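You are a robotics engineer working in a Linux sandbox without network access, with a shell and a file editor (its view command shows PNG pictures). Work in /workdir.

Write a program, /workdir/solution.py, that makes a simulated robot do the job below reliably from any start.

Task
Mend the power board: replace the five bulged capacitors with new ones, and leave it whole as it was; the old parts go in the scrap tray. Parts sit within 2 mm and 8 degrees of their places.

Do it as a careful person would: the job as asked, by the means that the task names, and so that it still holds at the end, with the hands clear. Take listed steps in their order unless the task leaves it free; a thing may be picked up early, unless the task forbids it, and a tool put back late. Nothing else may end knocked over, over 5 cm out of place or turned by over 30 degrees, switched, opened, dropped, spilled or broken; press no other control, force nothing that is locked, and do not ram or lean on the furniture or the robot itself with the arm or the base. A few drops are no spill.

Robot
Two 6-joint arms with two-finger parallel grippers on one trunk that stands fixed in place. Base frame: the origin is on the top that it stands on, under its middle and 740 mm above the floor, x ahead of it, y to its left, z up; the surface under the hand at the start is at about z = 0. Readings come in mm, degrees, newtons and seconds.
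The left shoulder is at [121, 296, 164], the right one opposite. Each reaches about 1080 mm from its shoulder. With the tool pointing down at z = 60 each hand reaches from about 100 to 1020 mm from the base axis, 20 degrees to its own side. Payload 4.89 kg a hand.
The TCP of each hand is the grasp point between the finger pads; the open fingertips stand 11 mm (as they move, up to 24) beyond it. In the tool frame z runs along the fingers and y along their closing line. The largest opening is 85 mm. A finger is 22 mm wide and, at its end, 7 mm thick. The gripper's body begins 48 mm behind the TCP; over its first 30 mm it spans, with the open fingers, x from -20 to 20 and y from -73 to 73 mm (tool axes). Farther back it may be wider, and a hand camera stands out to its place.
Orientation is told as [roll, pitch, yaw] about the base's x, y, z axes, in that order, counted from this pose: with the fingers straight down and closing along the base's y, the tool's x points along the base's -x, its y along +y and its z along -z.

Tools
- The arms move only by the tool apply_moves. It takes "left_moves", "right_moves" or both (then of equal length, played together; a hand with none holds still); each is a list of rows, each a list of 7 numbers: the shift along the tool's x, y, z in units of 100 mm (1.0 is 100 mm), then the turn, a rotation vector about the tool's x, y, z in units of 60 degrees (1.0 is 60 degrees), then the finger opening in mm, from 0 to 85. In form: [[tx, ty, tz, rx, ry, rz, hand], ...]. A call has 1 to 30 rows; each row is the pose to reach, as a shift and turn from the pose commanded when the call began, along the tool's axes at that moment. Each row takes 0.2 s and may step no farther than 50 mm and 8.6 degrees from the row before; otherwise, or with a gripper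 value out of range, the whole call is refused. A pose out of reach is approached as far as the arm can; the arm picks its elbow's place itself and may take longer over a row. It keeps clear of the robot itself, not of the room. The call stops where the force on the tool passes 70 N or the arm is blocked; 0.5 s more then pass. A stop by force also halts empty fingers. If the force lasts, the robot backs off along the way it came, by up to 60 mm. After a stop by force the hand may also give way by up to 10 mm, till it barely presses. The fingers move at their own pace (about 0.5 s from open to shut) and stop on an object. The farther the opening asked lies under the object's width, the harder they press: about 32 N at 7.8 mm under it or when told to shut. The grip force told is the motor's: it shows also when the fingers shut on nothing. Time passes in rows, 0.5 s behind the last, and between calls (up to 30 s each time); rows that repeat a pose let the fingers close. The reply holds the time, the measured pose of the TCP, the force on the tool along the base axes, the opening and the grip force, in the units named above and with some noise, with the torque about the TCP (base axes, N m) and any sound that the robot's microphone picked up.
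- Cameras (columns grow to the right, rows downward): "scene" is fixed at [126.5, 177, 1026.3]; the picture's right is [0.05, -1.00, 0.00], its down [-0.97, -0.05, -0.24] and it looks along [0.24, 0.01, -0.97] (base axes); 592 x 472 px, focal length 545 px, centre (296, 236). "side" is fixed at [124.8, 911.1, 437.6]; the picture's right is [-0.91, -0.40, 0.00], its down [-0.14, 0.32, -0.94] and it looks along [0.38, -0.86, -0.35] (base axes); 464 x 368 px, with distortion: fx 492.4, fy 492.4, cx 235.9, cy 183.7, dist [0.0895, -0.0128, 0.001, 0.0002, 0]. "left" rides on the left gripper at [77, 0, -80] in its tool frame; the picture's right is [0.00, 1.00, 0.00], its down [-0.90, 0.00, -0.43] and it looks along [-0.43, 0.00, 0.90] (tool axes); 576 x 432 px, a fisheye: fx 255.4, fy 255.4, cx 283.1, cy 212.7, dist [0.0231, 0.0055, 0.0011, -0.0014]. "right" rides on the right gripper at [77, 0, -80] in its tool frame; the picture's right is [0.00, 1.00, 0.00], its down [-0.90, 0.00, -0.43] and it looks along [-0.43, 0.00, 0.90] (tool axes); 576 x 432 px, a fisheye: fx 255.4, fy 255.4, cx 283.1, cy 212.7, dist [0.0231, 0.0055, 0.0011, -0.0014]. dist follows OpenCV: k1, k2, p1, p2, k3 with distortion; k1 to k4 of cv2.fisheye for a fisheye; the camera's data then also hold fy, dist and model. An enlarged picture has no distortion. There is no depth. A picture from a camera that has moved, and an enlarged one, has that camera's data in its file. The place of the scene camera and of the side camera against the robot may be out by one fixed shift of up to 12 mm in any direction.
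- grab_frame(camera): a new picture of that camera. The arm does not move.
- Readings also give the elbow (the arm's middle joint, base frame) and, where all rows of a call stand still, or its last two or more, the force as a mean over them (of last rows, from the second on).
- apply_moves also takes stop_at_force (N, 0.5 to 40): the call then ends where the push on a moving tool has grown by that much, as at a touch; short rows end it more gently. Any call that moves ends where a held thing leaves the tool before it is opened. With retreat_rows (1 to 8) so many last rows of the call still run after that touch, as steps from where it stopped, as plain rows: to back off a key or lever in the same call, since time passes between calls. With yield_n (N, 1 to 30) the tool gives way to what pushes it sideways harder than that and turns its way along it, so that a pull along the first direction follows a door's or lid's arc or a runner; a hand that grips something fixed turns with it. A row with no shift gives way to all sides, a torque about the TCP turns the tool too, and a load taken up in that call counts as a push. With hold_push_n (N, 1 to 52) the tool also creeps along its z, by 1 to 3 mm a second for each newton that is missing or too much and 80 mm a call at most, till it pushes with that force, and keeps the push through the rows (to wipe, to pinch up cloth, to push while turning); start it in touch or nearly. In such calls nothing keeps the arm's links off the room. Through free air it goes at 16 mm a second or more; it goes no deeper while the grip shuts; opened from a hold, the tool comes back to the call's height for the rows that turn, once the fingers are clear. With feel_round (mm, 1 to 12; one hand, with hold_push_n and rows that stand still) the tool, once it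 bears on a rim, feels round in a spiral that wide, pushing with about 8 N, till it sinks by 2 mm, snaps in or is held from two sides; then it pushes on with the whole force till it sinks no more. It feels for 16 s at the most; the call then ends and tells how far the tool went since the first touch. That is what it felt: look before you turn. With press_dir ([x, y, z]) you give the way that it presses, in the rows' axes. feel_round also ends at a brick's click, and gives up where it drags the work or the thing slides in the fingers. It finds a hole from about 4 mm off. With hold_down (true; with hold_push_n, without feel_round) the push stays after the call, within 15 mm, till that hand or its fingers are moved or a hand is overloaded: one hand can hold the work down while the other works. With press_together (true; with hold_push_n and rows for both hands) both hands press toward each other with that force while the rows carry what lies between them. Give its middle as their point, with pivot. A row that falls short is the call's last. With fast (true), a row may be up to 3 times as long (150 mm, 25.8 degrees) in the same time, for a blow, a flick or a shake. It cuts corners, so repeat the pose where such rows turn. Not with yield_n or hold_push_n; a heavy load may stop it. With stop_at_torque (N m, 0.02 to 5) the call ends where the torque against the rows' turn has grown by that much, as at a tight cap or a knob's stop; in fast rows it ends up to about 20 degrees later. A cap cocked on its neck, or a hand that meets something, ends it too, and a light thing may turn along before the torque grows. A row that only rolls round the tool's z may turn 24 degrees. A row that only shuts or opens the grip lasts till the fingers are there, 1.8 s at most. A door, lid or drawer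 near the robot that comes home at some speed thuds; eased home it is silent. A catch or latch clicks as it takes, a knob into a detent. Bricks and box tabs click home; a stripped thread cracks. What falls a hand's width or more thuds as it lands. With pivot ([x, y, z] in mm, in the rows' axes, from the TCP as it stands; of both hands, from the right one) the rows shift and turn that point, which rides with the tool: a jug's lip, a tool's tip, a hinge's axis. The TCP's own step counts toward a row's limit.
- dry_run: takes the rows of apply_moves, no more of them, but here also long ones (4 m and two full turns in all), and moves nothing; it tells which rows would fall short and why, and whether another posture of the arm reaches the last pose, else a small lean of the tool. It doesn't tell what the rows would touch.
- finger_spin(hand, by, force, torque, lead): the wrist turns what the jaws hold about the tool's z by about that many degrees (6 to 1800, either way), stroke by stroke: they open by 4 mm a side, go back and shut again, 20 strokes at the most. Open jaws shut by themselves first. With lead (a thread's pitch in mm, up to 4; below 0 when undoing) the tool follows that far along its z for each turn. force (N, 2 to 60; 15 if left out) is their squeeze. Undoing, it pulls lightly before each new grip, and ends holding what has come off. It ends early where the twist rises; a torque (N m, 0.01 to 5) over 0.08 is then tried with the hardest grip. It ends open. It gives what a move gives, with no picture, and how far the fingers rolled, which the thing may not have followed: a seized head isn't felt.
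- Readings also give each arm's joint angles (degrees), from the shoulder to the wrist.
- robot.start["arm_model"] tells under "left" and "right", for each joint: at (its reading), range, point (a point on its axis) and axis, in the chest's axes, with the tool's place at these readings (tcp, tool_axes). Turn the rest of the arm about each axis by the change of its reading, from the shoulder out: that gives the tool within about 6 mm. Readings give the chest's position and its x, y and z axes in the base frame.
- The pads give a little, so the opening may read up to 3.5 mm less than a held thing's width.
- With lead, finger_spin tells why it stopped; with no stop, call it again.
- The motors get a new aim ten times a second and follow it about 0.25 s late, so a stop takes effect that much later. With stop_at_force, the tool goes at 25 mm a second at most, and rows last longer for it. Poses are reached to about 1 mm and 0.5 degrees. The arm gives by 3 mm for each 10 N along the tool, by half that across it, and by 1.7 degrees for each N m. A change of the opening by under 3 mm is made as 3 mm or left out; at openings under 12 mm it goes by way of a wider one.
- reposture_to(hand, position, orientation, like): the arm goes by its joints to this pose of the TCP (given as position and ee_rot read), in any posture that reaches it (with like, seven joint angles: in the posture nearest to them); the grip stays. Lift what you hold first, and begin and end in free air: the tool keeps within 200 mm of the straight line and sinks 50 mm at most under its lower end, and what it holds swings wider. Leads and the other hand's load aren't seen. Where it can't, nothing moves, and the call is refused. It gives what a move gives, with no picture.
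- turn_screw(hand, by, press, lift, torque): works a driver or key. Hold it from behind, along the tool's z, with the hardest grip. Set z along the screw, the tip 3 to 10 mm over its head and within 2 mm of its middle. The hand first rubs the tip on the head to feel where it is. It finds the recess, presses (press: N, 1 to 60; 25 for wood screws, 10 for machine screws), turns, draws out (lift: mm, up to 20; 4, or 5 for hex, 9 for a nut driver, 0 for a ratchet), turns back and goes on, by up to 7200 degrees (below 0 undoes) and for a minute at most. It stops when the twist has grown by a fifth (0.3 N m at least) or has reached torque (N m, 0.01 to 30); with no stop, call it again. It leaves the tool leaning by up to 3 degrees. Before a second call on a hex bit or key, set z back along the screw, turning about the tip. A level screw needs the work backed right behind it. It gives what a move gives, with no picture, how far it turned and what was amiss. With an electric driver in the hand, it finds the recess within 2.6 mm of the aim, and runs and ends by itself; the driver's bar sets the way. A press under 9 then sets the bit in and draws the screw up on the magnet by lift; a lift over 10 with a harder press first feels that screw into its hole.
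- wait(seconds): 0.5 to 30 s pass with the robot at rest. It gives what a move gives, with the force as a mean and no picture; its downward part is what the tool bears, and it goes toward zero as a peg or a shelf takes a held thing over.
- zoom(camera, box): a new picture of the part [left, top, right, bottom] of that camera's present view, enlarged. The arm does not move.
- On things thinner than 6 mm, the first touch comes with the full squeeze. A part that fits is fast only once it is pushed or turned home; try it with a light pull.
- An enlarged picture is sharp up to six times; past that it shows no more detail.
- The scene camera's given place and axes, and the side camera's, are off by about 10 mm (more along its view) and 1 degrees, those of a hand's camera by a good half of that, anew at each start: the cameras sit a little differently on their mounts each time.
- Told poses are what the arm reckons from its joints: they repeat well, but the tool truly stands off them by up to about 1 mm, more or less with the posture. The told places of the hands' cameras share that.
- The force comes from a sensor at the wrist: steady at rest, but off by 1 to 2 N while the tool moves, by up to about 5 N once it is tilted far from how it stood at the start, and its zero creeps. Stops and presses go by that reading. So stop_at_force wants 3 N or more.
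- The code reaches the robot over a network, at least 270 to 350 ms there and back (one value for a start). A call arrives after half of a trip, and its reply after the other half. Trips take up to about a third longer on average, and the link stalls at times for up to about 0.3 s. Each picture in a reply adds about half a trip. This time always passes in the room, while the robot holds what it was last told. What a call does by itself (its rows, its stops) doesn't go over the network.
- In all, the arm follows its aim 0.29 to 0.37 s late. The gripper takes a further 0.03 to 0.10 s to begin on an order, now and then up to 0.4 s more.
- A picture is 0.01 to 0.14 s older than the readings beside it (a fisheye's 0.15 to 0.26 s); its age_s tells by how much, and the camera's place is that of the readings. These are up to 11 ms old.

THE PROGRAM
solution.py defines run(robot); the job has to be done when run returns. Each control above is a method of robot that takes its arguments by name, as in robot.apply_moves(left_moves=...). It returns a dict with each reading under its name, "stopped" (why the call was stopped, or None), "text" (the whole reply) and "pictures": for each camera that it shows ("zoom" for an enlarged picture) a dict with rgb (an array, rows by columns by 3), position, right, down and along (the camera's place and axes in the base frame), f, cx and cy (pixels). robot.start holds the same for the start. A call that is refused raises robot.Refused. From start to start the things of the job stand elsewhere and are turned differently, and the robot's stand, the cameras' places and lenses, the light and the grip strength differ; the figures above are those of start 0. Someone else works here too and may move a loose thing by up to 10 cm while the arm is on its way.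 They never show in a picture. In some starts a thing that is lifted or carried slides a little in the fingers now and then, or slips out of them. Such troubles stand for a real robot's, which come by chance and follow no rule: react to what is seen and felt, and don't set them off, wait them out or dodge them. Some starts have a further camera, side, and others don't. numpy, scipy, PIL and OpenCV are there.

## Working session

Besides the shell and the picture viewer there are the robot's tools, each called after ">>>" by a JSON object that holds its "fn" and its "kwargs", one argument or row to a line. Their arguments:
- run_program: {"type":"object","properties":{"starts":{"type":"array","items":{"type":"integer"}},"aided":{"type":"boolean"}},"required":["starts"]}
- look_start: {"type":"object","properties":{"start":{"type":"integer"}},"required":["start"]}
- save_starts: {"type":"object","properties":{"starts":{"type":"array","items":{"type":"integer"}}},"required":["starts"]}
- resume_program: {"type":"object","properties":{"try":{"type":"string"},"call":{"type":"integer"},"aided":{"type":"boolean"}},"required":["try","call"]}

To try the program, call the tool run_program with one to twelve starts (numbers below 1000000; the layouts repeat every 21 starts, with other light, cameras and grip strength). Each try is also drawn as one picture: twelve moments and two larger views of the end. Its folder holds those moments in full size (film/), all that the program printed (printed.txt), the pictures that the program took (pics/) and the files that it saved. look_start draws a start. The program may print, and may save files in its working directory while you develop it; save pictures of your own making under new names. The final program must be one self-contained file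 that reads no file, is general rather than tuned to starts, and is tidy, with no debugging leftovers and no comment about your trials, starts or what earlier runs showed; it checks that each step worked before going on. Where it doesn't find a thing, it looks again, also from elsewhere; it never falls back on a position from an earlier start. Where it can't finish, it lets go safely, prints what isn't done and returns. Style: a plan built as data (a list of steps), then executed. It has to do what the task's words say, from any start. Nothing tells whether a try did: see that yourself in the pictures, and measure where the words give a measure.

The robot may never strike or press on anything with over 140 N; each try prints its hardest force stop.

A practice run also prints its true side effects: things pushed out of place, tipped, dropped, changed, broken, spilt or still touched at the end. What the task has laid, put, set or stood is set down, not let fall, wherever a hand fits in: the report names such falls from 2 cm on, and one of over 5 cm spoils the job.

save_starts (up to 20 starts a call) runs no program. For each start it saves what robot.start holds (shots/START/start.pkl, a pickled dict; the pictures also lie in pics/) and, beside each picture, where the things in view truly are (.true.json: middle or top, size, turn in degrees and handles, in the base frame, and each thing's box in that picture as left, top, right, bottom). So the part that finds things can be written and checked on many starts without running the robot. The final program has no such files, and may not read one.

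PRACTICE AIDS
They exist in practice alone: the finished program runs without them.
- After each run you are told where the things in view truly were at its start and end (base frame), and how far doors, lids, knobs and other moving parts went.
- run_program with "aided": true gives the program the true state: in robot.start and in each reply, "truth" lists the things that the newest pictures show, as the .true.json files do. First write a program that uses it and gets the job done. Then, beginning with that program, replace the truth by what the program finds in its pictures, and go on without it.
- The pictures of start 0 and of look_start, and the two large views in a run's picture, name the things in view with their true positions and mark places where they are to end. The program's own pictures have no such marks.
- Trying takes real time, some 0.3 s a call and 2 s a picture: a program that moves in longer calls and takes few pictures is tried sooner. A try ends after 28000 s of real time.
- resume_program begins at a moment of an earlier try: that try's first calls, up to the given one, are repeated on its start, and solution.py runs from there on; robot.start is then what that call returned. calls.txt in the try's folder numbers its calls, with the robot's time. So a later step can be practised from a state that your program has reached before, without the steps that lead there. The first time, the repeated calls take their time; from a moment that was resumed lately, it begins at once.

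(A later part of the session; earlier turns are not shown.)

>>> {"fn": "run_program", "kwargs": {
  "starts": [21,22,23,25,26,27,28,31,32,33,34,38],
  "aided": true
}}

```text
start 21: the program ran to its end; ended at 989 s after 550 calls; force stops 4, the hardest at 90 N; side effects: none; picture: runs/020_start21/film.png
truly, at the start (base frame, mm): new capacitor middle [509.0, 140.0, 15.0], turned 70.0 degrees; new capacitor middle [456.0, 261.0, 19.0], turned -14.0 degrees; new capacitor middle [434.0, 331.0, 15.0], turned 39.0 degrees; new capacitor middle [300.0, 370.0, 11.0], turned -112.0 degrees; new capacitor middle [365.0, 376.0, 11.0], turned -41.0 degrees; bulged capacitor middle [382.0, 58.0, 35.0], turned -90.0 degrees; bulged capacitor middle [322.0, 58.0, 35.0], turned -90.0 degrees; bulged capacitor middle [390.0, -2.0, 30.0], turned -90.0 degrees; bulged capacitor middle [342.0, -2.0, 30.0], turned -90.0 degrees; bulged capacitor middle [312.0, -48.0, 30.0], turned -90.0 degrees; scrap top [350.0, -186.0, 8.0], turned -90.0 degrees; recap leaflet middle [637.0, 44.0, 133.0], turned -91.0 degrees; microfibre cloth middle [335.0, 512.0, 15.0], its own corners [[419.0, 480.0, 9.0], [357.0, 535.0, 1.0], [215.0, 560.0, 1.0], [357.0, 409.0, 1.0]], 26% lying open; power board middle [350.0, 36.0, 37.0], turned -90.0 degrees; recap kit mat middle [350.0, 36.0, 6.0], turned -90.0 degrees; scrap tray middle [350.0, -186.0, 17.0], turned -90.0 degrees
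truly, at the end (base frame, mm): new capacitor middle [322.0, 59.0, 36.0], turned -90.0 degrees; new capacitor middle [382.0, 58.0, 35.0], turned -90.0 degrees; new capacitor middle [391.0, -2.0, 30.0], turned -90.0 degrees; new capacitor middle [343.0, -2.0, 30.0], turned -90.0 degrees; new capacitor middle [313.0, -48.0, 30.0], turned -90.0 degrees; bulged capacitor middle [353.0, -150.0, 23.0], turned 0.0 degrees; bulged capacitor middle [302.0, -164.0, 23.0], turned -149.0 degrees; bulged capacitor middle [399.0, -162.0, 19.0], turned -90.0 degrees; bulged capacitor middle [375.0, -194.0, 19.0], turned -120.0 degrees; bulged capacitor middle [332.0, -197.0, 19.0], turned -179.0 degrees; scrap top [350.0, -186.0, 8.0], turned -90.0 degrees; power board middle [350.0, 36.0, 37.0], turned -90.0 degrees; recap kit mat middle [350.0, 36.0, 6.0], turned -90.0 degrees; scrap tray middle [350.0, -186.0, 17.0], turned -90.0 degrees; recap leaflet middle [654.0, 20.0, 133.0], turned -90.0 degrees
find the new parts: the arm was held up on its way
find the new parts: the arm was held up on its way
find the new parts: the arm was held up on its way
find the new parts: the arm was held up on its way
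find the new parts: the arm was held up on its way
find the new parts: the arm was held up on its way
find the new parts: the arm was held up on its way
find the new parts: the arm was held up on its way
All five capacitors are replaced.
END clock 989.1 cpu 102 calls 550 pics 144

start 22: the program ran to its end; ended at 1199 s after 722 calls; force stops 1, the hardest at 81 N; side effects: none; picture: runs/020_start22/film.png
truly, at the start (base frame, mm): new capacitor middle [514.0, 155.0, 15.0], turned 55.0 degrees; new capacitor middle [482.0, 290.0, 19.0], turned -89.0 degrees; new capacitor middle [419.0, 190.0, 18.0], turned 180.0 degrees; new capacitor middle [259.0, 207.0, 15.0], turned 92.0 degrees; new capacitor middle [347.0, 247.0, 24.0], turned 0.0 degrees; bulged capacitor middle [382.0, 8.0, 35.0], turned -90.0 degrees; bulged capacitor middle [322.0, 8.0, 35.0], turned -90.0 degrees; bulged capacitor middle [390.0, -52.0, 30.0], turned -90.0 degrees; bulged capacitor middle [342.0, -52.0, 30.0], turned -90.0 degrees; bulged capacitor middle [312.0, -98.0, 30.0], turned -90.0 degrees; scrap top [350.0, -236.0, 8.0], turned -90.0 degrees; recap leaflet middle [634.0, 2.0, 133.0], turned -92.0 degrees; microfibre cloth middle [335.0, 462.0, 15.0], its own corners [[419.0, 430.0, 9.0], [357.0, 485.0, 1.0], [215.0, 510.0, 1.0], [357.0, 359.0, 1.0]], 26% lying open; scrap tray middle [350.0, -236.0, 17.0], turned -90.0 degrees; power board middle [350.0, -14.0, 37.0], turned -90.0 degrees; recap kit mat middle [350.0, -14.0, 6.0], turned -90.0 degrees
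truly, at the end (base frame, mm): new capacitor middle [349.0, -299.0, 35.0], turned -99.0 degrees; new capacitor middle [408.0, -309.0, 35.0], turned -99.0 degrees; new capacitor middle [548.0, -154.0, 11.0], turned 0.0 degrees; new capacitor middle [407.0, -370.0, 30.0], turned -99.0 degrees; new capacitor middle [400.0, -43.0, 25.0], turned -7.0 degrees; bulged capacitor middle [271.0, -574.0, 23.0], turned -98.0 degrees; bulged capacitor middle [384.0, -569.0, 23.0], turned 173.0 degrees; bulged capacitor middle [315.0, -562.0, 19.0], turned -8.0 degrees; bulged capacitor middle [378.0, -518.0, 19.0], turned 173.0 degrees; bulged capacitor middle [265.0, -537.0, 19.0], turned 8.0 degrees; scrap top [343.0, -531.0, 8.0], turned -98.0 degrees; recap leaflet middle [654.0, -21.0, 133.0], turned -90.0 degrees; power board middle [374.0, -326.0, 37.0], turned -99.0 degrees; recap kit mat middle [371.0, -304.0, 6.0], turned -97.0 degrees
find the new parts: the arm was held up on its way
find the new parts: the arm was held up on its way
fit a new C3: the part slipped out of the fingers
fit a new C3: the part slipped out of the fingers
fit a new C3: the part slipped out of the fingers
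fit a new C3: the part met something on its way down
fit a new C4: the part slipped out of the fingers
fit a new C4: the part slipped out of the fingers
fit a new C4: the part slipped out of the fingers
fit a new C4: the part slipped out of the fingers
fit a new C4: too few of the board's marks are seen
fit a new C4: the part slipped out of the fingers
fit a new C4: too few of the board's marks are seen
fit a new C4: the part slipped out of the fingers
fit a new C4: too few of the board's marks are seen
Not done: fit a new C4; fit a new C5; withdraw
END clock 1198.8 cpu 146 calls 722 pics 195

start 23: the program ran to its end; ended at 685 s after 372 calls; force stops 0; side effects: none; picture: runs/020_start23/film.png
truly, at the start (base frame, mm): new capacitor middle [491.0, -14.0, 19.0], turned 39.0 degrees; new capacitor middle [265.0, 90.0, 19.0], turned 103.0 degrees; new capacitor middle [473.0, 224.0, 15.0], turned -81.0 degrees; new capacitor middle [321.0, 243.0, 15.0], turned -141.0 degrees; new capacitor middle [362.0, 253.0, 15.0], turned 91.0 degrees; bulged capacitor middle [382.0, -42.0, 35.0], turned -90.0 degrees; bulged capacitor middle [322.0, -42.0, 35.0], turned -90.0 degrees; bulged capacitor middle [390.0, -102.0, 30.0], turned -90.0 degrees; bulged capacitor middle [342.0, -102.0, 30.0], turned -90.0 degrees; bulged capacitor middle [312.0, -148.0, 30.0], turned -90.0 degrees; scrap top [350.0, -286.0, 8.0], turned -90.0 degrees; recap leaflet middle [611.0, -159.0, 133.0], turned -89.0 degrees; scrap tray middle [350.0, -286.0, 17.0], turned -90.0 degrees; power board middle [350.0, -64.0, 37.0], turned -90.0 degrees; recap kit mat middle [350.0, -64.0, 6.0], turned -90.0 degrees
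truly, at the end (base frame, mm): new capacitor middle [322.0, -42.0, 35.0], turned -90.0 degrees; new capacitor middle [382.0, -42.0, 35.0], turned -90.0 degrees; new capacitor middle [312.0, -148.0, 30.0], turned -90.0 degrees; new capacitor middle [390.0, -102.0, 30.0], turned -90.0 degrees; new capacitor middle [342.0, -102.0, 30.0], turned -90.0 degrees; bulged capacitor middle [399.0, -244.0, 23.0], turned 91.0 degrees; bulged capacitor middle [303.0, -261.0, 23.0], turned -29.0 degrees; bulged capacitor middle [302.0, -322.0, 19.0], turned -179.0 degrees; bulged capacitor middle [385.0, -295.0, 19.0], turned -119.0 degrees; bulged capacitor middle [339.0, -294.0, 19.0], turned -180.0 degrees; scrap top [350.0, -285.0, 8.0], turned -90.0 degrees; power board middle [350.0, -64.0, 37.0], turned -90.0 degrees; recap kit mat middle [350.0, -64.0, 6.0], turned -90.0 degrees; recap leaflet middle [613.0, -159.0, 133.0], turned -89.0 degrees; scrap tray middle [350.0, -285.0, 17.0], turned -90.0 degrees; microfibre cloth middle [335.0, 412.0, 15.0], its own corners [[419.0, 380.0, 9.0], [357.0, 435.0, 1.0], [215.0, 460.0, 1.0], [357.0, 309.0, 1.0]], 26% lying open
All five capacitors are replaced.
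END clock 685.2 cpu 61 calls 372 pics 88

start 25: the program ran to its end; ended at 707 s after 369 calls; force stops 0; side effects: none; picture: runs/020_start25/film.png
truly, at the start (base frame, mm): new capacitor middle [399.0, 15.0, 19.0], turned -175.0 degrees; new capacitor middle [151.0, 240.0, 23.0], turned 171.0 degrees; new capacitor middle [341.0, 298.0, 15.0], turned 122.0 degrees; new capacitor middle [299.0, 382.0, 15.0], turned 125.0 degrees; new capacitor middle [279.0, 442.0, 11.0], turned -35.0 degrees; bulged capacitor middle [332.0, 108.0, 35.0], turned -90.0 degrees; bulged capacitor middle [272.0, 108.0, 35.0], turned -90.0 degrees; bulged capacitor middle [340.0, 48.0, 30.0], turned -90.0 degrees; bulged capacitor middle [292.0, 48.0, 30.0], turned -90.0 degrees; bulged capacitor middle [262.0, 2.0, 30.0], turned -90.0 degrees; scrap top [300.0, -136.0, 8.0], turned -90.0 degrees; recap leaflet middle [563.0, 54.0, 133.0], turned -91.0 degrees; power board middle [300.0, 86.0, 37.0], turned -90.0 degrees; recap kit mat middle [300.0, 86.0, 6.0], turned -90.0 degrees; microfibre cloth middle [285.0, 562.0, 15.0], its own corners [[369.0, 530.0, 9.0], [307.0, 585.0, 1.0], [165.0, 610.0, 1.0], [307.0, 459.0, 1.0]], 26% lying open; scrap tray middle [300.0, -136.0, 17.0], turned -90.0 degrees
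truly, at the end (base frame, mm): new capacitor middle [272.0, 108.0, 35.0], turned -90.0 degrees; new capacitor middle [332.0, 108.0, 35.0], turned -90.0 degrees; new capacitor middle [340.0, 48.0, 30.0], turned -90.0 degrees; new capacitor middle [262.0, 2.0, 30.0], turned -90.0 degrees; new capacitor middle [293.0, 48.0, 31.0], turned -90.0 degrees; bulged capacitor middle [356.0, -100.0, 23.0], turned 151.0 degrees; bulged capacitor middle [312.0, -171.0, 23.0], turned -89.0 degrees; bulged capacitor middle [253.0, -149.0, 19.0], turned -150.0 degrees; bulged capacitor middle [287.0, -116.0, 19.0], turned -120.0 degrees; bulged capacitor middle [334.0, -135.0, 19.0], turned -92.0 degrees; scrap top [300.0, -136.0, 8.0], turned -90.0 degrees; power board middle [300.0, 86.0, 37.0], turned -90.0 degrees; recap kit mat middle [300.0, 86.0, 6.0], turned -90.0 degrees; recap leaflet middle [563.0, 54.0, 133.0], turned -91.0 degrees; scrap tray middle [300.0, -136.0, 17.0], turned -90.0 degrees
All five capacitors are replaced.
END clock 706.7 cpu 68 calls 369 pics 92

start 26: the program ran to its end; ended at 1550 s after 917 calls; force stops 0; side effects: rc new4 on the floor; picture: runs/020_start26/film.png
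truly, at the start (base frame, mm): new capacitor middle [462.0, 247.0, 19.0], turned 74.0 degrees; new capacitor middle [251.0, 223.0, 19.0], turned -21.0 degrees; new capacitor middle [509.0, 308.0, 11.0], turned 112.0 degrees; new capacitor middle [235.0, 431.0, 11.0], turned -22.0 degrees; new capacitor middle [264.0, 344.0, 20.0], turned 170.0 degrees; bulged capacitor middle [382.0, 108.0, 35.0], turned -90.0 degrees; bulged capacitor middle [322.0, 108.0, 35.0], turned -90.0 degrees; bulged capacitor middle [390.0, 48.0, 30.0], turned -90.0 degrees; bulged capacitor middle [342.0, 48.0, 30.0], turned -90.0 degrees; bulged capacitor middle [312.0, 2.0, 30.0], turned -90.0 degrees; scrap top [350.0, -136.0, 8.0], turned -90.0 degrees; recap leaflet middle [627.0, 45.0, 133.0], turned -92.0 degrees; power board middle [350.0, 86.0, 37.0], turned -90.0 degrees; recap kit mat middle [350.0, 86.0, 6.0], turned -90.0 degrees; scrap tray middle [350.0, -136.0, 17.0], turned -90.0 degrees; microfibre cloth middle [335.0, 562.0, 15.0], its own corners [[419.0, 530.0, 9.0], [357.0, 585.0, 1.0], [215.0, 610.0, 1.0], [357.0, 459.0, 1.0]], 26% lying open
truly, at the end (base frame, mm): new capacitor middle [322.0, 108.0, 35.0], turned -90.0 degrees; new capacitor middle [382.0, 108.0, 35.0], turned -90.0 degrees; new capacitor middle [390.0, 48.0, 31.0], turned -90.0 degrees; new capacitor middle [342.0, 48.0, 30.0], turned -90.0 degrees; new capacitor middle [-182.0, 117.0, -722.0], turned -47.0 degrees; bulged capacitor middle [378.0, -99.0, 23.0], turned 0.0 degrees; bulged capacitor middle [289.0, -161.0, 23.0], turned -31.0 degrees; bulged capacitor middle [301.0, -116.0, 19.0], turned -120.0 degrees; bulged capacitor middle [396.0, -136.0, 19.0], turned -121.0 degrees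; bulged capacitor middle [351.0, -136.0, 19.0], turned -180.0 degrees; scrap top [350.0, -136.0, 8.0], turned -90.0 degrees; power board middle [350.0, 86.0, 37.0], turned -90.0 degrees; recap kit mat middle [350.0, 86.0, 6.0], turned -90.0 degrees; scrap tray middle [350.0, -136.0, 17.0], turned -90.0 degrees; recap leaflet middle [627.0, 45.0, 133.0], turned -92.0 degrees
fit a new C3: the part slipped out of the fingers
fit a new C3: the pins did not find their holes
fit a new C3: the pins did not find their holes
fit a new C3: the pins did not find their holes
fit a new C3: the pins did not find their holes
fit a new C4: a part is not where it was
fit a new C5: no small new part is in sight
fit a new C5: no small new part is in sight
fit a new C5: no small new part is in sight
fit a new C5: no small new part is in sight
fit a new C5: no small new part is in sight
fit a new C5: no small new part is in sight
fit a new C5: no small new part is in sight
fit a new C5: no small new part is in sight
fit a new C5: no small new part is in sight
Not done: fit a new C5; withdraw
END clock 1549.6 cpu 156 calls 917 pics 274

start 27: the program ran to its end; ended at 631 s after 364 calls; force stops 0; side effects: none; picture: runs/020_start27/film.png
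truly, at the start (base frame, mm): new capacitor middle [509.0, 38.0, 15.0], turned -130.0 degrees; new capacitor middle [279.0, 142.0, 19.0], turned 132.0 degrees; new capacitor middle [503.0, 273.0, 13.0], turned -5.0 degrees; new capacitor middle [337.0, 273.0, 15.0], turned -148.0 degrees; new capacitor middle [277.0, 205.0, 15.0], turned 79.0 degrees; bulged capacitor middle [382.0, 8.0, 35.0], turned -90.0 degrees; bulged capacitor middle [322.0, 8.0, 35.0], turned -90.0 degrees; bulged capacitor middle [390.0, -52.0, 30.0], turned -90.0 degrees; bulged capacitor middle [342.0, -52.0, 30.0], turned -90.0 degrees; bulged capacitor middle [312.0, -98.0, 30.0], turned -90.0 degrees; scrap top [350.0, -236.0, 8.0], turned -90.0 degrees; recap leaflet middle [633.0, -73.0, 133.0], turned -92.0 degrees; microfibre cloth middle [335.0, 462.0, 15.0], its own corners [[419.0, 430.0, 9.0], [357.0, 485.0, 1.0], [215.0, 510.0, 1.0], [357.0, 359.0, 1.0]], 26% lying open; power board middle [350.0, -14.0, 37.0], turned -90.0 degrees; scrap tray middle [350.0, -236.0, 17.0], turned -90.0 degrees; recap kit mat middle [350.0, -14.0, 6.0], turned -90.0 degrees
truly, at the end (base frame, mm): new capacitor middle [322.0, 8.0, 35.0], turned -90.0 degrees; new capacitor middle [382.0, 8.0, 35.0], turned -90.0 degrees; new capacitor middle [312.0, -98.0, 30.0], turned -90.0 degrees; new capacitor middle [390.0, -52.0, 30.0], turned -90.0 degrees; new capacitor middle [342.0, -52.0, 30.0], turned -90.0 degrees; bulged capacitor middle [409.0, -233.0, 23.0], turned 90.0 degrees; bulged capacitor middle [292.0, -262.0, 23.0], turned -29.0 degrees; bulged capacitor middle [373.0, -212.0, 19.0], turned -1.0 degrees; bulged capacitor middle [375.0, -261.0, 19.0], turned -119.0 degrees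; bulged capacitor middle [326.0, -227.0, 19.0], turned -120.0 degrees; scrap top [350.0, -236.0, 8.0], turned -90.0 degrees; power board middle [350.0, -14.0, 37.0], turned -90.0 degrees; recap kit mat middle [350.0, -14.0, 6.0], turned -90.0 degrees; recap leaflet middle [633.0, -73.0, 133.0], turned -92.0 degrees; scrap tray middle [350.0, -236.0, 17.0], turned -90.0 degrees
All five capacitors are replaced.
END clock 630.8 cpu 59 calls 364 pics 88

start 28: the program ran to its end; ended at 694 s after 374 calls; force stops 0; side effects: none; picture: runs/020_start28/film.png
truly, at the start (base frame, mm): new capacitor middle [454.0, 188.0, 19.0], turned -6.0 degrees; new capacitor middle [187.0, 202.0, 15.0], turned -19.0 degrees; new capacitor middle [409.0, 374.0, 11.0], turned 128.0 degrees; new capacitor middle [259.0, 325.0, 15.0], turned -118.0 degrees; new capacitor middle [324.0, 351.0, 15.0], turned 165.0 degrees; bulged capacitor middle [382.0, 58.0, 35.0], turned -90.0 degrees; bulged capacitor middle [322.0, 58.0, 35.0], turned -90.0 degrees; bulged capacitor middle [390.0, -2.0, 30.0], turned -90.0 degrees; bulged capacitor middle [342.0, -2.0, 30.0], turned -90.0 degrees; bulged capacitor middle [312.0, -48.0, 30.0], turned -90.0 degrees; scrap top [350.0, -186.0, 8.0], turned -90.0 degrees; recap leaflet middle [619.0, -60.0, 133.0], turned -91.0 degrees; power board middle [350.0, 36.0, 37.0], turned -90.0 degrees; recap kit mat middle [350.0, 36.0, 6.0], turned -90.0 degrees; scrap tray middle [350.0, -186.0, 17.0], turned -90.0 degrees; microfibre cloth middle [335.0, 512.0, 15.0], its own corners [[419.0, 480.0, 9.0], [357.0, 535.0, 1.0], [215.0, 560.0, 1.0], [357.0, 409.0, 1.0]], 26% lying open
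truly, at the end (base frame, mm): new capacitor middle [322.0, 58.0, 35.0], turned -90.0 degrees; new capacitor middle [382.0, 58.0, 35.0], turned -90.0 degrees; new capacitor middle [312.0, -48.0, 30.0], turned -90.0 degrees; new capacitor middle [342.0, -2.0, 30.0], turned -90.0 degrees; new capacitor middle [390.0, -2.0, 30.0], turned -90.0 degrees; bulged capacitor middle [412.0, -150.0, 23.0], turned 1.0 degrees; bulged capacitor middle [350.0, -162.0, 23.0], turned -90.0 degrees; bulged capacitor middle [302.0, -186.0, 19.0], turned -121.0 degrees; bulged capacitor middle [397.0, -193.0, 19.0], turned -121.0 degrees; bulged capacitor middle [349.0, -208.0, 19.0], turned -180.0 degrees; scrap top [351.0, -186.0, 8.0], turned -90.0 degrees; power board middle [350.0, 36.0, 37.0], turned -90.0 degrees; recap kit mat middle [350.0, 36.0, 6.0], turned -90.0 degrees; scrap tray middle [351.0, -186.0, 17.0], turned -90.0 degrees; recap leaflet middle [619.0, -60.0, 133.0], turned -91.0 degrees
All five capacitors are replaced.
END clock 694.1 cpu 63 calls 374 pics 92

start 31: the program ran to its end; ended at 847 s after 473 calls; force stops 0; side effects: none; picture: runs/020_start31/film.png
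truly, at the start (base frame, mm): new capacitor middle [509.0, 220.0, 15.0], turned -51.0 degrees; new capacitor middle [511.0, 280.0, 15.0], turned -113.0 degrees; new capacitor middle [226.0, 292.0, 15.0], turned 75.0 degrees; new capacitor middle [325.0, 200.0, 15.0], turned -170.0 degrees; new capacitor middle [316.0, 259.0, 20.0], turned -15.0 degrees; bulged capacitor middle [382.0, 8.0, 35.0], turned -90.0 degrees; bulged capacitor middle [322.0, 8.0, 35.0], turned -90.0 degrees; bulged capacitor middle [390.0, -52.0, 30.0], turned -90.0 degrees; bulged capacitor middle [342.0, -52.0, 30.0], turned -90.0 degrees; bulged capacitor middle [312.0, -98.0, 30.0], turned -90.0 degrees; scrap top [350.0, -236.0, 8.0], turned -90.0 degrees; recap leaflet middle [639.0, 10.0, 133.0], turned -90.0 degrees; scrap tray middle [350.0, -236.0, 17.0], turned -90.0 degrees; microfibre cloth middle [335.0, 462.0, 15.0], its own corners [[419.0, 430.0, 9.0], [357.0, 485.0, 1.0], [215.0, 510.0, 1.0], [357.0, 359.0, 1.0]], 26% lying open; power board middle [350.0, -14.0, 37.0], turned -90.0 degrees; recap kit mat middle [350.0, -14.0, 6.0], turned -90.0 degrees
truly, at the end (base frame, mm): new capacitor middle [382.0, 8.0, 35.0], turned -90.0 degrees; new capacitor middle [322.0, 8.0, 36.0], turned -90.0 degrees; new capacitor middle [342.0, -52.0, 30.0], turned -90.0 degrees; new capacitor middle [312.0, -98.0, 30.0], turned -90.0 degrees; new capacitor middle [390.0, -52.0, 31.0], turned -90.0 degrees; bulged capacitor middle [296.0, -218.0, 23.0], turned -119.0 degrees; bulged capacitor middle [295.0, -263.0, 23.0], turned 180.0 degrees; bulged capacitor middle [360.0, -261.0, 19.0], turned -150.0 degrees; bulged capacitor middle [387.0, -223.0, 19.0], turned -60.0 degrees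; bulged capacitor middle [365.0, -190.0, 19.0], turned -148.0 degrees; scrap top [350.0, -236.0, 8.0], turned -90.0 degrees; power board middle [350.0, -14.0, 37.0], turned -90.0 degrees; recap kit mat middle [350.0, -14.0, 6.0], turned -90.0 degrees; recap leaflet middle [639.0, 10.0, 133.0], turned -90.0 degrees; scrap tray middle [350.0, -236.0, 17.0], turned -90.0 degrees
put the old C1 in the tray: there is no room to set the part down
fit a new C4: a part is not where it was
fit a new C4: the part slipped out of the fingers
fit a new C5: a part is not where it was
All five capacitors are replaced.
END clock 846.5 cpu 94 calls 473 pics 121

start 32: the program ran to its end; ended at 839 s after 453 calls; force stops 0; side effects: none; picture: runs/020_start32/film.png
truly, at the start (base frame, mm): new capacitor middle [503.0, 98.0, 17.0], turned 130.0 degrees; new capacitor middle [278.0, 207.0, 19.0], turned 89.0 degrees; new capacitor middle [466.0, 334.0, 15.0], turned 165.0 degrees; new capacitor middle [226.0, 316.0, 15.0], turned -44.0 degrees; new capacitor middle [306.0, 390.0, 11.0], turned -45.0 degrees; bulged capacitor middle [382.0, 58.0, 35.0], turned -90.0 degrees; bulged capacitor middle [322.0, 58.0, 35.0], turned -90.0 degrees; bulged capacitor middle [390.0, -2.0, 30.0], turned -90.0 degrees; bulged capacitor middle [342.0, -2.0, 30.0], turned -90.0 degrees; bulged capacitor middle [312.0, -48.0, 30.0], turned -90.0 degrees; scrap top [350.0, -186.0, 8.0], turned -90.0 degrees; recap leaflet middle [622.0, 18.0, 133.0], turned -94.0 degrees; power board middle [350.0, 36.0, 37.0], turned -90.0 degrees; microfibre cloth middle [335.0, 512.0, 15.0], its own corners [[419.0, 480.0, 9.0], [357.0, 535.0, 1.0], [215.0, 560.0, 1.0], [357.0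, 409.0, 1.0]], 26% lying open; recap kit mat middle [350.0, 36.0, 6.0], turned -90.0 degrees; scrap tray middle [350.0, -186.0, 17.0], turned -90.0 degrees
truly, at the end (base frame, mm): new capacitor middle [322.0, 58.0, 35.0], turned -90.0 degrees; new capacitor middle [382.0, 58.0, 35.0], turned -90.0 degrees; new capacitor middle [341.0, -2.0, 31.0], turned -90.0 degrees; new capacitor middle [390.0, -2.0, 31.0], turned -90.0 degrees; new capacitor middle [312.0, -48.0, 30.0], turned -90.0 degrees; bulged capacitor middle [410.0, -151.0, 23.0], turned -120.0 degrees; bulged capacitor middle [338.0, -224.0, 23.0], turned 180.0 degrees; bulged capacitor middle [361.0, -163.0, 19.0], turned -150.0 degrees; bulged capacitor middle [384.0, -198.0, 19.0], turned -120.0 degrees; bulged capacitor middle [314.0, -185.0, 19.0], turned 180.0 degrees; scrap top [350.0, -186.0, 8.0], turned -90.0 degrees; power board middle [350.0, 36.0, 37.0], turned -90.0 degrees; recap kit mat middle [350.0, 36.0, 6.0], turned -90.0 degrees; recap leaflet middle [622.0, 18.0, 133.0], turned -94.0 degrees; scrap tray middle [350.0, -186.0, 17.0], turned -90.0 degrees
All five capacitors are replaced.
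END clock 838.4 cpu 76 calls 453 pics 116

start 33: the program ran to its end; ended at 686 s after 372 calls; force stops 0; side effects: none; picture: runs/020_start33/film.png
truly, at the start (base frame, mm): new capacitor middle [510.0, -109.0, 15.0], turned 19.0 degrees; new capacitor middle [293.0, 102.0, 25.0], turned -111.0 degrees; new capacitor middle [404.0, 244.0, 15.0], turned 92.0 degrees; new capacitor middle [240.0, 295.0, 11.0], turned -111.0 degrees; new capacitor middle [227.0, 252.0, 15.0], turned 36.0 degrees; bulged capacitor middle [382.0, -42.0, 35.0], turned -90.0 degrees; bulged capacitor middle [322.0, -42.0, 35.0], turned -90.0 degrees; bulged capacitor middle [390.0, -102.0, 30.0], turned -90.0 degrees; bulged capacitor middle [342.0, -102.0, 30.0], turned -90.0 degrees; bulged capacitor middle [312.0, -148.0, 30.0], turned -90.0 degrees; scrap top [350.0, -286.0, 8.0], turned -90.0 degrees; recap leaflet middle [625.0, -64.0, 133.0], turned -90.0 degrees; power board middle [350.0, -64.0, 37.0], turned -90.0 degrees; microfibre cloth middle [335.0, 412.0, 15.0], its own corners [[419.0, 380.0, 9.0], [357.0, 435.0, 1.0], [215.0, 460.0, 1.0], [356.0, 309.0, 1.0]], 26% lying open; scrap tray middle [350.0, -286.0, 17.0], turned -90.0 degrees; recap kit mat middle [350.0, -64.0, 6.0], turned -90.0 degrees
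truly, at the end (base frame, mm): new capacitor middle [322.0, -39.0, 37.0], turned -90.0 degrees; new capacitor middle [382.0, -41.0, 36.0], turned -90.0 degrees; new capacitor middle [390.0, -102.0, 30.0], turned -90.0 degrees; new capacitor middle [313.0, -148.0, 30.0], turned -90.0 degrees; new capacitor middle [343.0, -101.0, 30.0], turned -90.0 degrees; bulged capacitor middle [364.0, -248.0, 23.0], turned -88.0 degrees; bulged capacitor middle [303.0, -262.0, 23.0], turned -120.0 degrees; bulged capacitor middle [413.0, -263.0, 19.0], turned -90.0 degrees; bulged capacitor middle [387.0, -294.0, 19.0], turned -119.0 degrees; bulged capacitor middle [340.0, -293.0, 19.0], turned -180.0 degrees; scrap top [351.0, -282.0, 8.0], turned -90.0 degrees; power board middle [350.0, -64.0, 37.0], turned -90.0 degrees; recap kit mat middle [350.0, -64.0, 6.0], turned -90.0 degrees; recap leaflet middle [625.0, -64.0, 133.0], turned -90.0 degrees; scrap tray middle [351.0, -282.0, 17.0], turned -90.0 degrees; microfibre cloth middle [335.0, 412.0, 15.0], its own corners [[419.0, 380.0, 9.0], [357.0, 435.0, 1.0], [215.0, 460.0, 1.0], [356.0, 309.0, 1.0]], 26% lying open
fit a new C2: the part did not snap in
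All five capacitors are replaced.
END clock 685.8 cpu 62 calls 372 pics 91

start 34: the program ran to its end; ended at 649 s after 346 calls; force stops 0; side effects: none; picture: runs/020_start34/film.png
truly, at the start (base frame, mm): new capacitor middle [355.0, 211.0, 28.0], turned 0.0 degrees; new capacitor middle [191.0, 278.0, 19.0], turned -60.0 degrees; new capacitor middle [358.0, 393.0, 11.0], turned -177.0 degrees; new capacitor middle [205.0, 381.0, 11.0], turned -6.0 degrees; new capacitor middle [301.0, 311.0, 20.0], turned 90.0 degrees; bulged capacitor middle [332.0, 58.0, 35.0], turned -90.0 degrees; bulged capacitor middle [272.0, 58.0, 35.0], turned -90.0 degrees; bulged capacitor middle [340.0, -2.0, 30.0], turned -90.0 degrees; bulged capacitor middle [292.0, -2.0, 30.0], turned -90.0 degrees; bulged capacitor middle [262.0, -48.0, 30.0], turned -90.0 degrees; scrap top [300.0, -186.0, 8.0], turned -90.0 degrees; recap leaflet middle [562.0, 107.0, 133.0], turned -91.0 degrees; microfibre cloth middle [285.0, 512.0, 15.0], its own corners [[369.0, 480.0, 9.0], [307.0, 535.0, 1.0], [165.0, 560.0, 1.0], [306.0, 409.0, 1.0]], 26% lying open; power board middle [300.0, 36.0, 37.0], turned -90.0 degrees; recap kit mat middle [300.0, 36.0, 6.0], turned -90.0 degrees
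truly, at the end (base frame, mm): new capacitor middle [332.0, 58.0, 36.0], turned -90.0 degrees; new capacitor middle [272.0, 59.0, 35.0], turned -90.0 degrees; new capacitor middle [293.0, -2.0, 30.0], turned -90.0 degrees; new capacitor middle [263.0, -48.0, 30.0], turned -90.0 degrees; new capacitor middle [340.0, -2.0, 30.0], turned -90.0 degrees; bulged capacitor middle [244.0, -224.0, 23.0], turned -30.0 degrees; bulged capacitor middle [278.0, -150.0, 23.0], turned -90.0 degrees; bulged capacitor middle [264.0, -190.0, 19.0], turned -120.0 degrees; bulged capacitor middle [338.0, -165.0, 19.0], turned -120.0 degrees; bulged capacitor middle [312.0, -210.0, 19.0], turned -180.0 degrees; scrap top [300.0, -186.0, 8.0], turned -90.0 degrees; power board middle [300.0, 36.0, 37.0], turned -90.0 degrees; recap kit mat middle [300.0, 36.0, 6.0], turned -90.0 degrees; recap leaflet middle [562.0, 107.0, 133.0], turned -91.0 degrees; scrap tray middle [300.0, -186.0, 17.0], turned -90.0 degrees
All five capacitors are replaced.
END clock 648.9 cpu 59 calls 346 pics 86

start 38: the program ran to its end; ended at 754 s after 407 calls; force stops 0; side effects: none; picture: runs/020_start38/film.png
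truly, at the start (base frame, mm): new capacitor middle [463.0, 148.0, 19.0], turned -23.0 degrees; new capacitor middle [419.0, 285.0, 15.0], turned 167.0 degrees; new capacitor middle [198.0, 192.0, 11.0], turned 169.0 degrees; new capacitor middle [358.0, 136.0, 15.0], turned 102.0 degrees; new capacitor middle [283.0, 279.0, 11.0], turned 22.0 degrees; bulged capacitor middle [382.0, -42.0, 35.0], turned -90.0 degrees; bulged capacitor middle [322.0, -42.0, 35.0], turned -90.0 degrees; bulged capacitor middle [390.0, -102.0, 30.0], turned -90.0 degrees; bulged capacitor middle [342.0, -102.0, 30.0], turned -90.0 degrees; bulged capacitor middle [312.0, -148.0, 30.0], turned -90.0 degrees; scrap top [350.0, -286.0, 8.0], turned -90.0 degrees; recap leaflet middle [623.0, 1.0, 133.0], turned -91.0 degrees; microfibre cloth middle [335.0, 412.0, 15.0], its own corners [[419.0, 380.0, 9.0], [357.0, 435.0, 1.0], [215.0, 460.0, 1.0], [356.0, 309.0, 1.0]], 26% lying open; power board middle [350.0, -64.0, 37.0], turned -90.0 degrees; scrap tray middle [350.0, -286.0, 17.0], turned -90.0 degrees
truly, at the end (base frame, mm): new capacitor middle [382.0, -42.0, 35.0], turned -90.0 degrees; new capacitor middle [322.0, -41.0, 36.0], turned -90.0 degrees; new capacitor middle [342.0, -102.0, 30.0], turned -90.0 degrees; new capacitor middle [390.0, -102.0, 30.0], turned -90.0 degrees; new capacitor middle [312.0, -148.0, 30.0], turned -90.0 degrees; bulged capacitor middle [288.0, -309.0, 23.0], turned 179.0 degrees; bulged capacitor middle [383.0, -316.0, 23.0], turned -90.0 degrees; bulged capacitor middle [302.0, -261.0, 19.0], turned 0.0 degrees; bulged capacitor middle [372.0, -265.0, 19.0], turned -30.0 degrees; bulged capacitor middle [339.0, -294.0, 19.0], turned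 -179.0 degrees; scrap top [350.0, -286.0, 8.0], turned -90.0 degrees; power board middle [350.0, -64.0, 37.0], turned -90.0 degrees; recap kit mat middle [350.0, -64.0, 6.0], turned -90.0 degrees; recap leaflet middle [623.0, 1.0, 133.0], turned -91.0 degrees; scrap tray middle [350.0, -286.0, 17.0], turned -90.0 degrees; microfibre cloth middle [335.0, 412.0, 15.0], its own corners [[419.0, 380.0, 9.0], [357.0, 435.0, 1.0], [215.0, 460.0, 1.0], [356.0, 309.0, 1.0]], 26% lying open
All five capacitors are replaced.
END clock 754.2 cpu 63 calls 407 pics 97
```

```bash
cd /workdir; ls; ls runs | tail -30; wc -l src/*.py; cat w/sum.sh; cat w/final.sh; cat w/build.sh; cat w/dev.py
```

```text
pics
runs
shots
solution.py
src
start0
w
009_start5
009_start8
010_start7
011_start17
011_start19
011_start7
011_start9
012_start9
013_start9
014_start9
015_start9
016_start9
018_start15
018_start16
018_start3
018_start8
019_start14
019_start16
020_start21
020_start22
020_start23
020_start25
020_start26
020_start27
020_start28
020_start31
020_start32
020_start33
020_start34
020_start38
  248 src/a_base.py
  221 src/b_arm.py
   87 src/c_view.py
  127 src/d_find.py
  241 src/e_parts.py
  217 src/f_bench.py
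  426 src/g_job.py
 1567 total
#!/bin/sh
# short digest of a dev log
for d in "$@"; do echo "== $d"; grep -E "PRINT|found|press |seat |stopped|leant|short|take <new|walls|holders \[" runs/$d/log.txt | grep -v -e "it sank and bears" -e "take <new.*lean 0.00" | sed -e 's/opening//; s/ \+/ /g; s/the force on the tool changed.*/force/' | cut -c1-${W:-170}; done
#!/bin/sh
cd /workdir; cat src/*.py | grep -v -E '^\s*(DEBUG|DBG|LOG)' > solution.py; python3 -m pyflakes solution.py; python3 -c "import solution"; wc -l solution.py
#!/bin/sh
cd /workdir; cat src/*.py w/dev.py $1 > solution.py; python3 -m pyflakes solution.py 2>/dev/null; python3 -c "import solution"


# ======== development only
import json, time as _time, builtins
np.set_printoptions(suppress=True, precision=2, linewidth=220)
_N=[0]; _J=[None]; _C=[0]; _LOGF=[None]; _OUT=[]
def _fmt(a):
    if isinstance(a,Part): return f"<{a.colour} {a.size.name} {a.centre.round(1)} tilt {a.tilt:.1f} hd {bearing(a.axis):.0f} sc {a.score:.2f}>"
    if isinstance(a,(float,np.floating)): return f"{a:.2f}"
    if isinstance(a,list) and a and isinstance(a[0],Part): return ' '.join(map(_fmt,a))
    return str(a).replace('\n','')
def DEBUG(*a):
    if _LOGF[0] is None: _LOGF[0]=open('log.txt','w')
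    t=_J[0].arm.reply.get('clock',0) if _J[0] else 0
    builtins.print(f"[{t:5.0f} c{_C[0]} p{_N[0]-1}]",*map(_fmt,a),file=_LOGF[0],flush=True)
def print(*a): DEBUG('PRINT',*a); builtins.print(*a)
_snap=Arm.snap
def _snap2(self,target=None,radius=None):
    import sys
    v=_snap(self,target,radius); pic=v.picture; f=sys._getframe(1); name=f.f_code.co_name
    if name=='look': name=f.f_back.f_code.co_name
    d={k:(x.tolist() if isinstance(x,np.ndarray) else x) for k,x in pic.items() if k!='rgb'}
    d.update(tool=self.at,cal=self.mount_error,target=target,board=_J[0].board,held=self.held and [self.held.size.name,self.held.old,self.held.at],truth=_T[0])
    p=f.f_locals.get('part') or (self.held and self.held.moved(self.at))
    if isinstance(p,Part): d['part']=[p.size.name,p.old,p.at]
    n=f'd{_N[0]:03d}_{name.strip("<>")}'; _N[0]+=1
    json.dump(d,open(n+'.json','w'),default=lambda o:o.tolist()); cv2.imwrite(n+'.png',pic['rgb'][...,::-1]); return v
Arm.snap=_snap2
_T=[None]
class _Rob:
    def __init__(s,r): s.r=r; s.start=r.start; s.Refused=r.Refused
    def __getattr__(s,n):
        def f(**k):
            _C[0]+=1; out=getattr(s.r,n)(**k)
            if out.get('pictures') and 'truth' in out: _T[0]=out['truth']
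            if out.get('stopped'): DEBUG('  stopped:',out['stopped'].split(': ',1)[-1][:70])
            for l in out['text'].splitlines():
                if 'heard' in l or 'leant' in l or (n=='dry_run' and 'short' in l): DEBUG('  ',l[:200])
            return out
        return f
_ji=Job.__init__
def _ji2(self,robot): _ji(self,robot); _J[0]=self
Job.__init__=_ji2
_fp=find_parts
def find_parts(*a):
    LOG.clear(); r=_fp(*a); DEBUG('found',r,[l[1][0] for l in LOG]); return r
_adj=adjust
def adjust(*a):
    r=_adj(*a); DEBUG('adjust',untwist(r[0]),r[1],[len(sight_marks(v,r[0],1)) for v in a[0]]); return r
_to=Job.take_out
def _to2(self,socket):
    if socket.name=='C5':
        json.dump(dict(board=self.board,tray=self.tray,leaflet=self.leaflet,mat=self.mat,holders=[h for h,_ in self.holders],loose=[[p.size.name,p.old,p.at] for p in self.loose]),open('bench.json','w'),default=lambda o:o.tolist())
    return _to(self,socket)
PLAN=[tuple(_to2 if x is _to else x for x in p) for p in PLAN]
_run=run
def run(robot):
    t=_time.process_time()
    try: _run(_Rob(robot))
    finally: print('END clock',_J[0].arm.reply.get('clock'),'cpu',round(_time.process_time()-t),'calls',_C[0],'pics',_N[0])
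```

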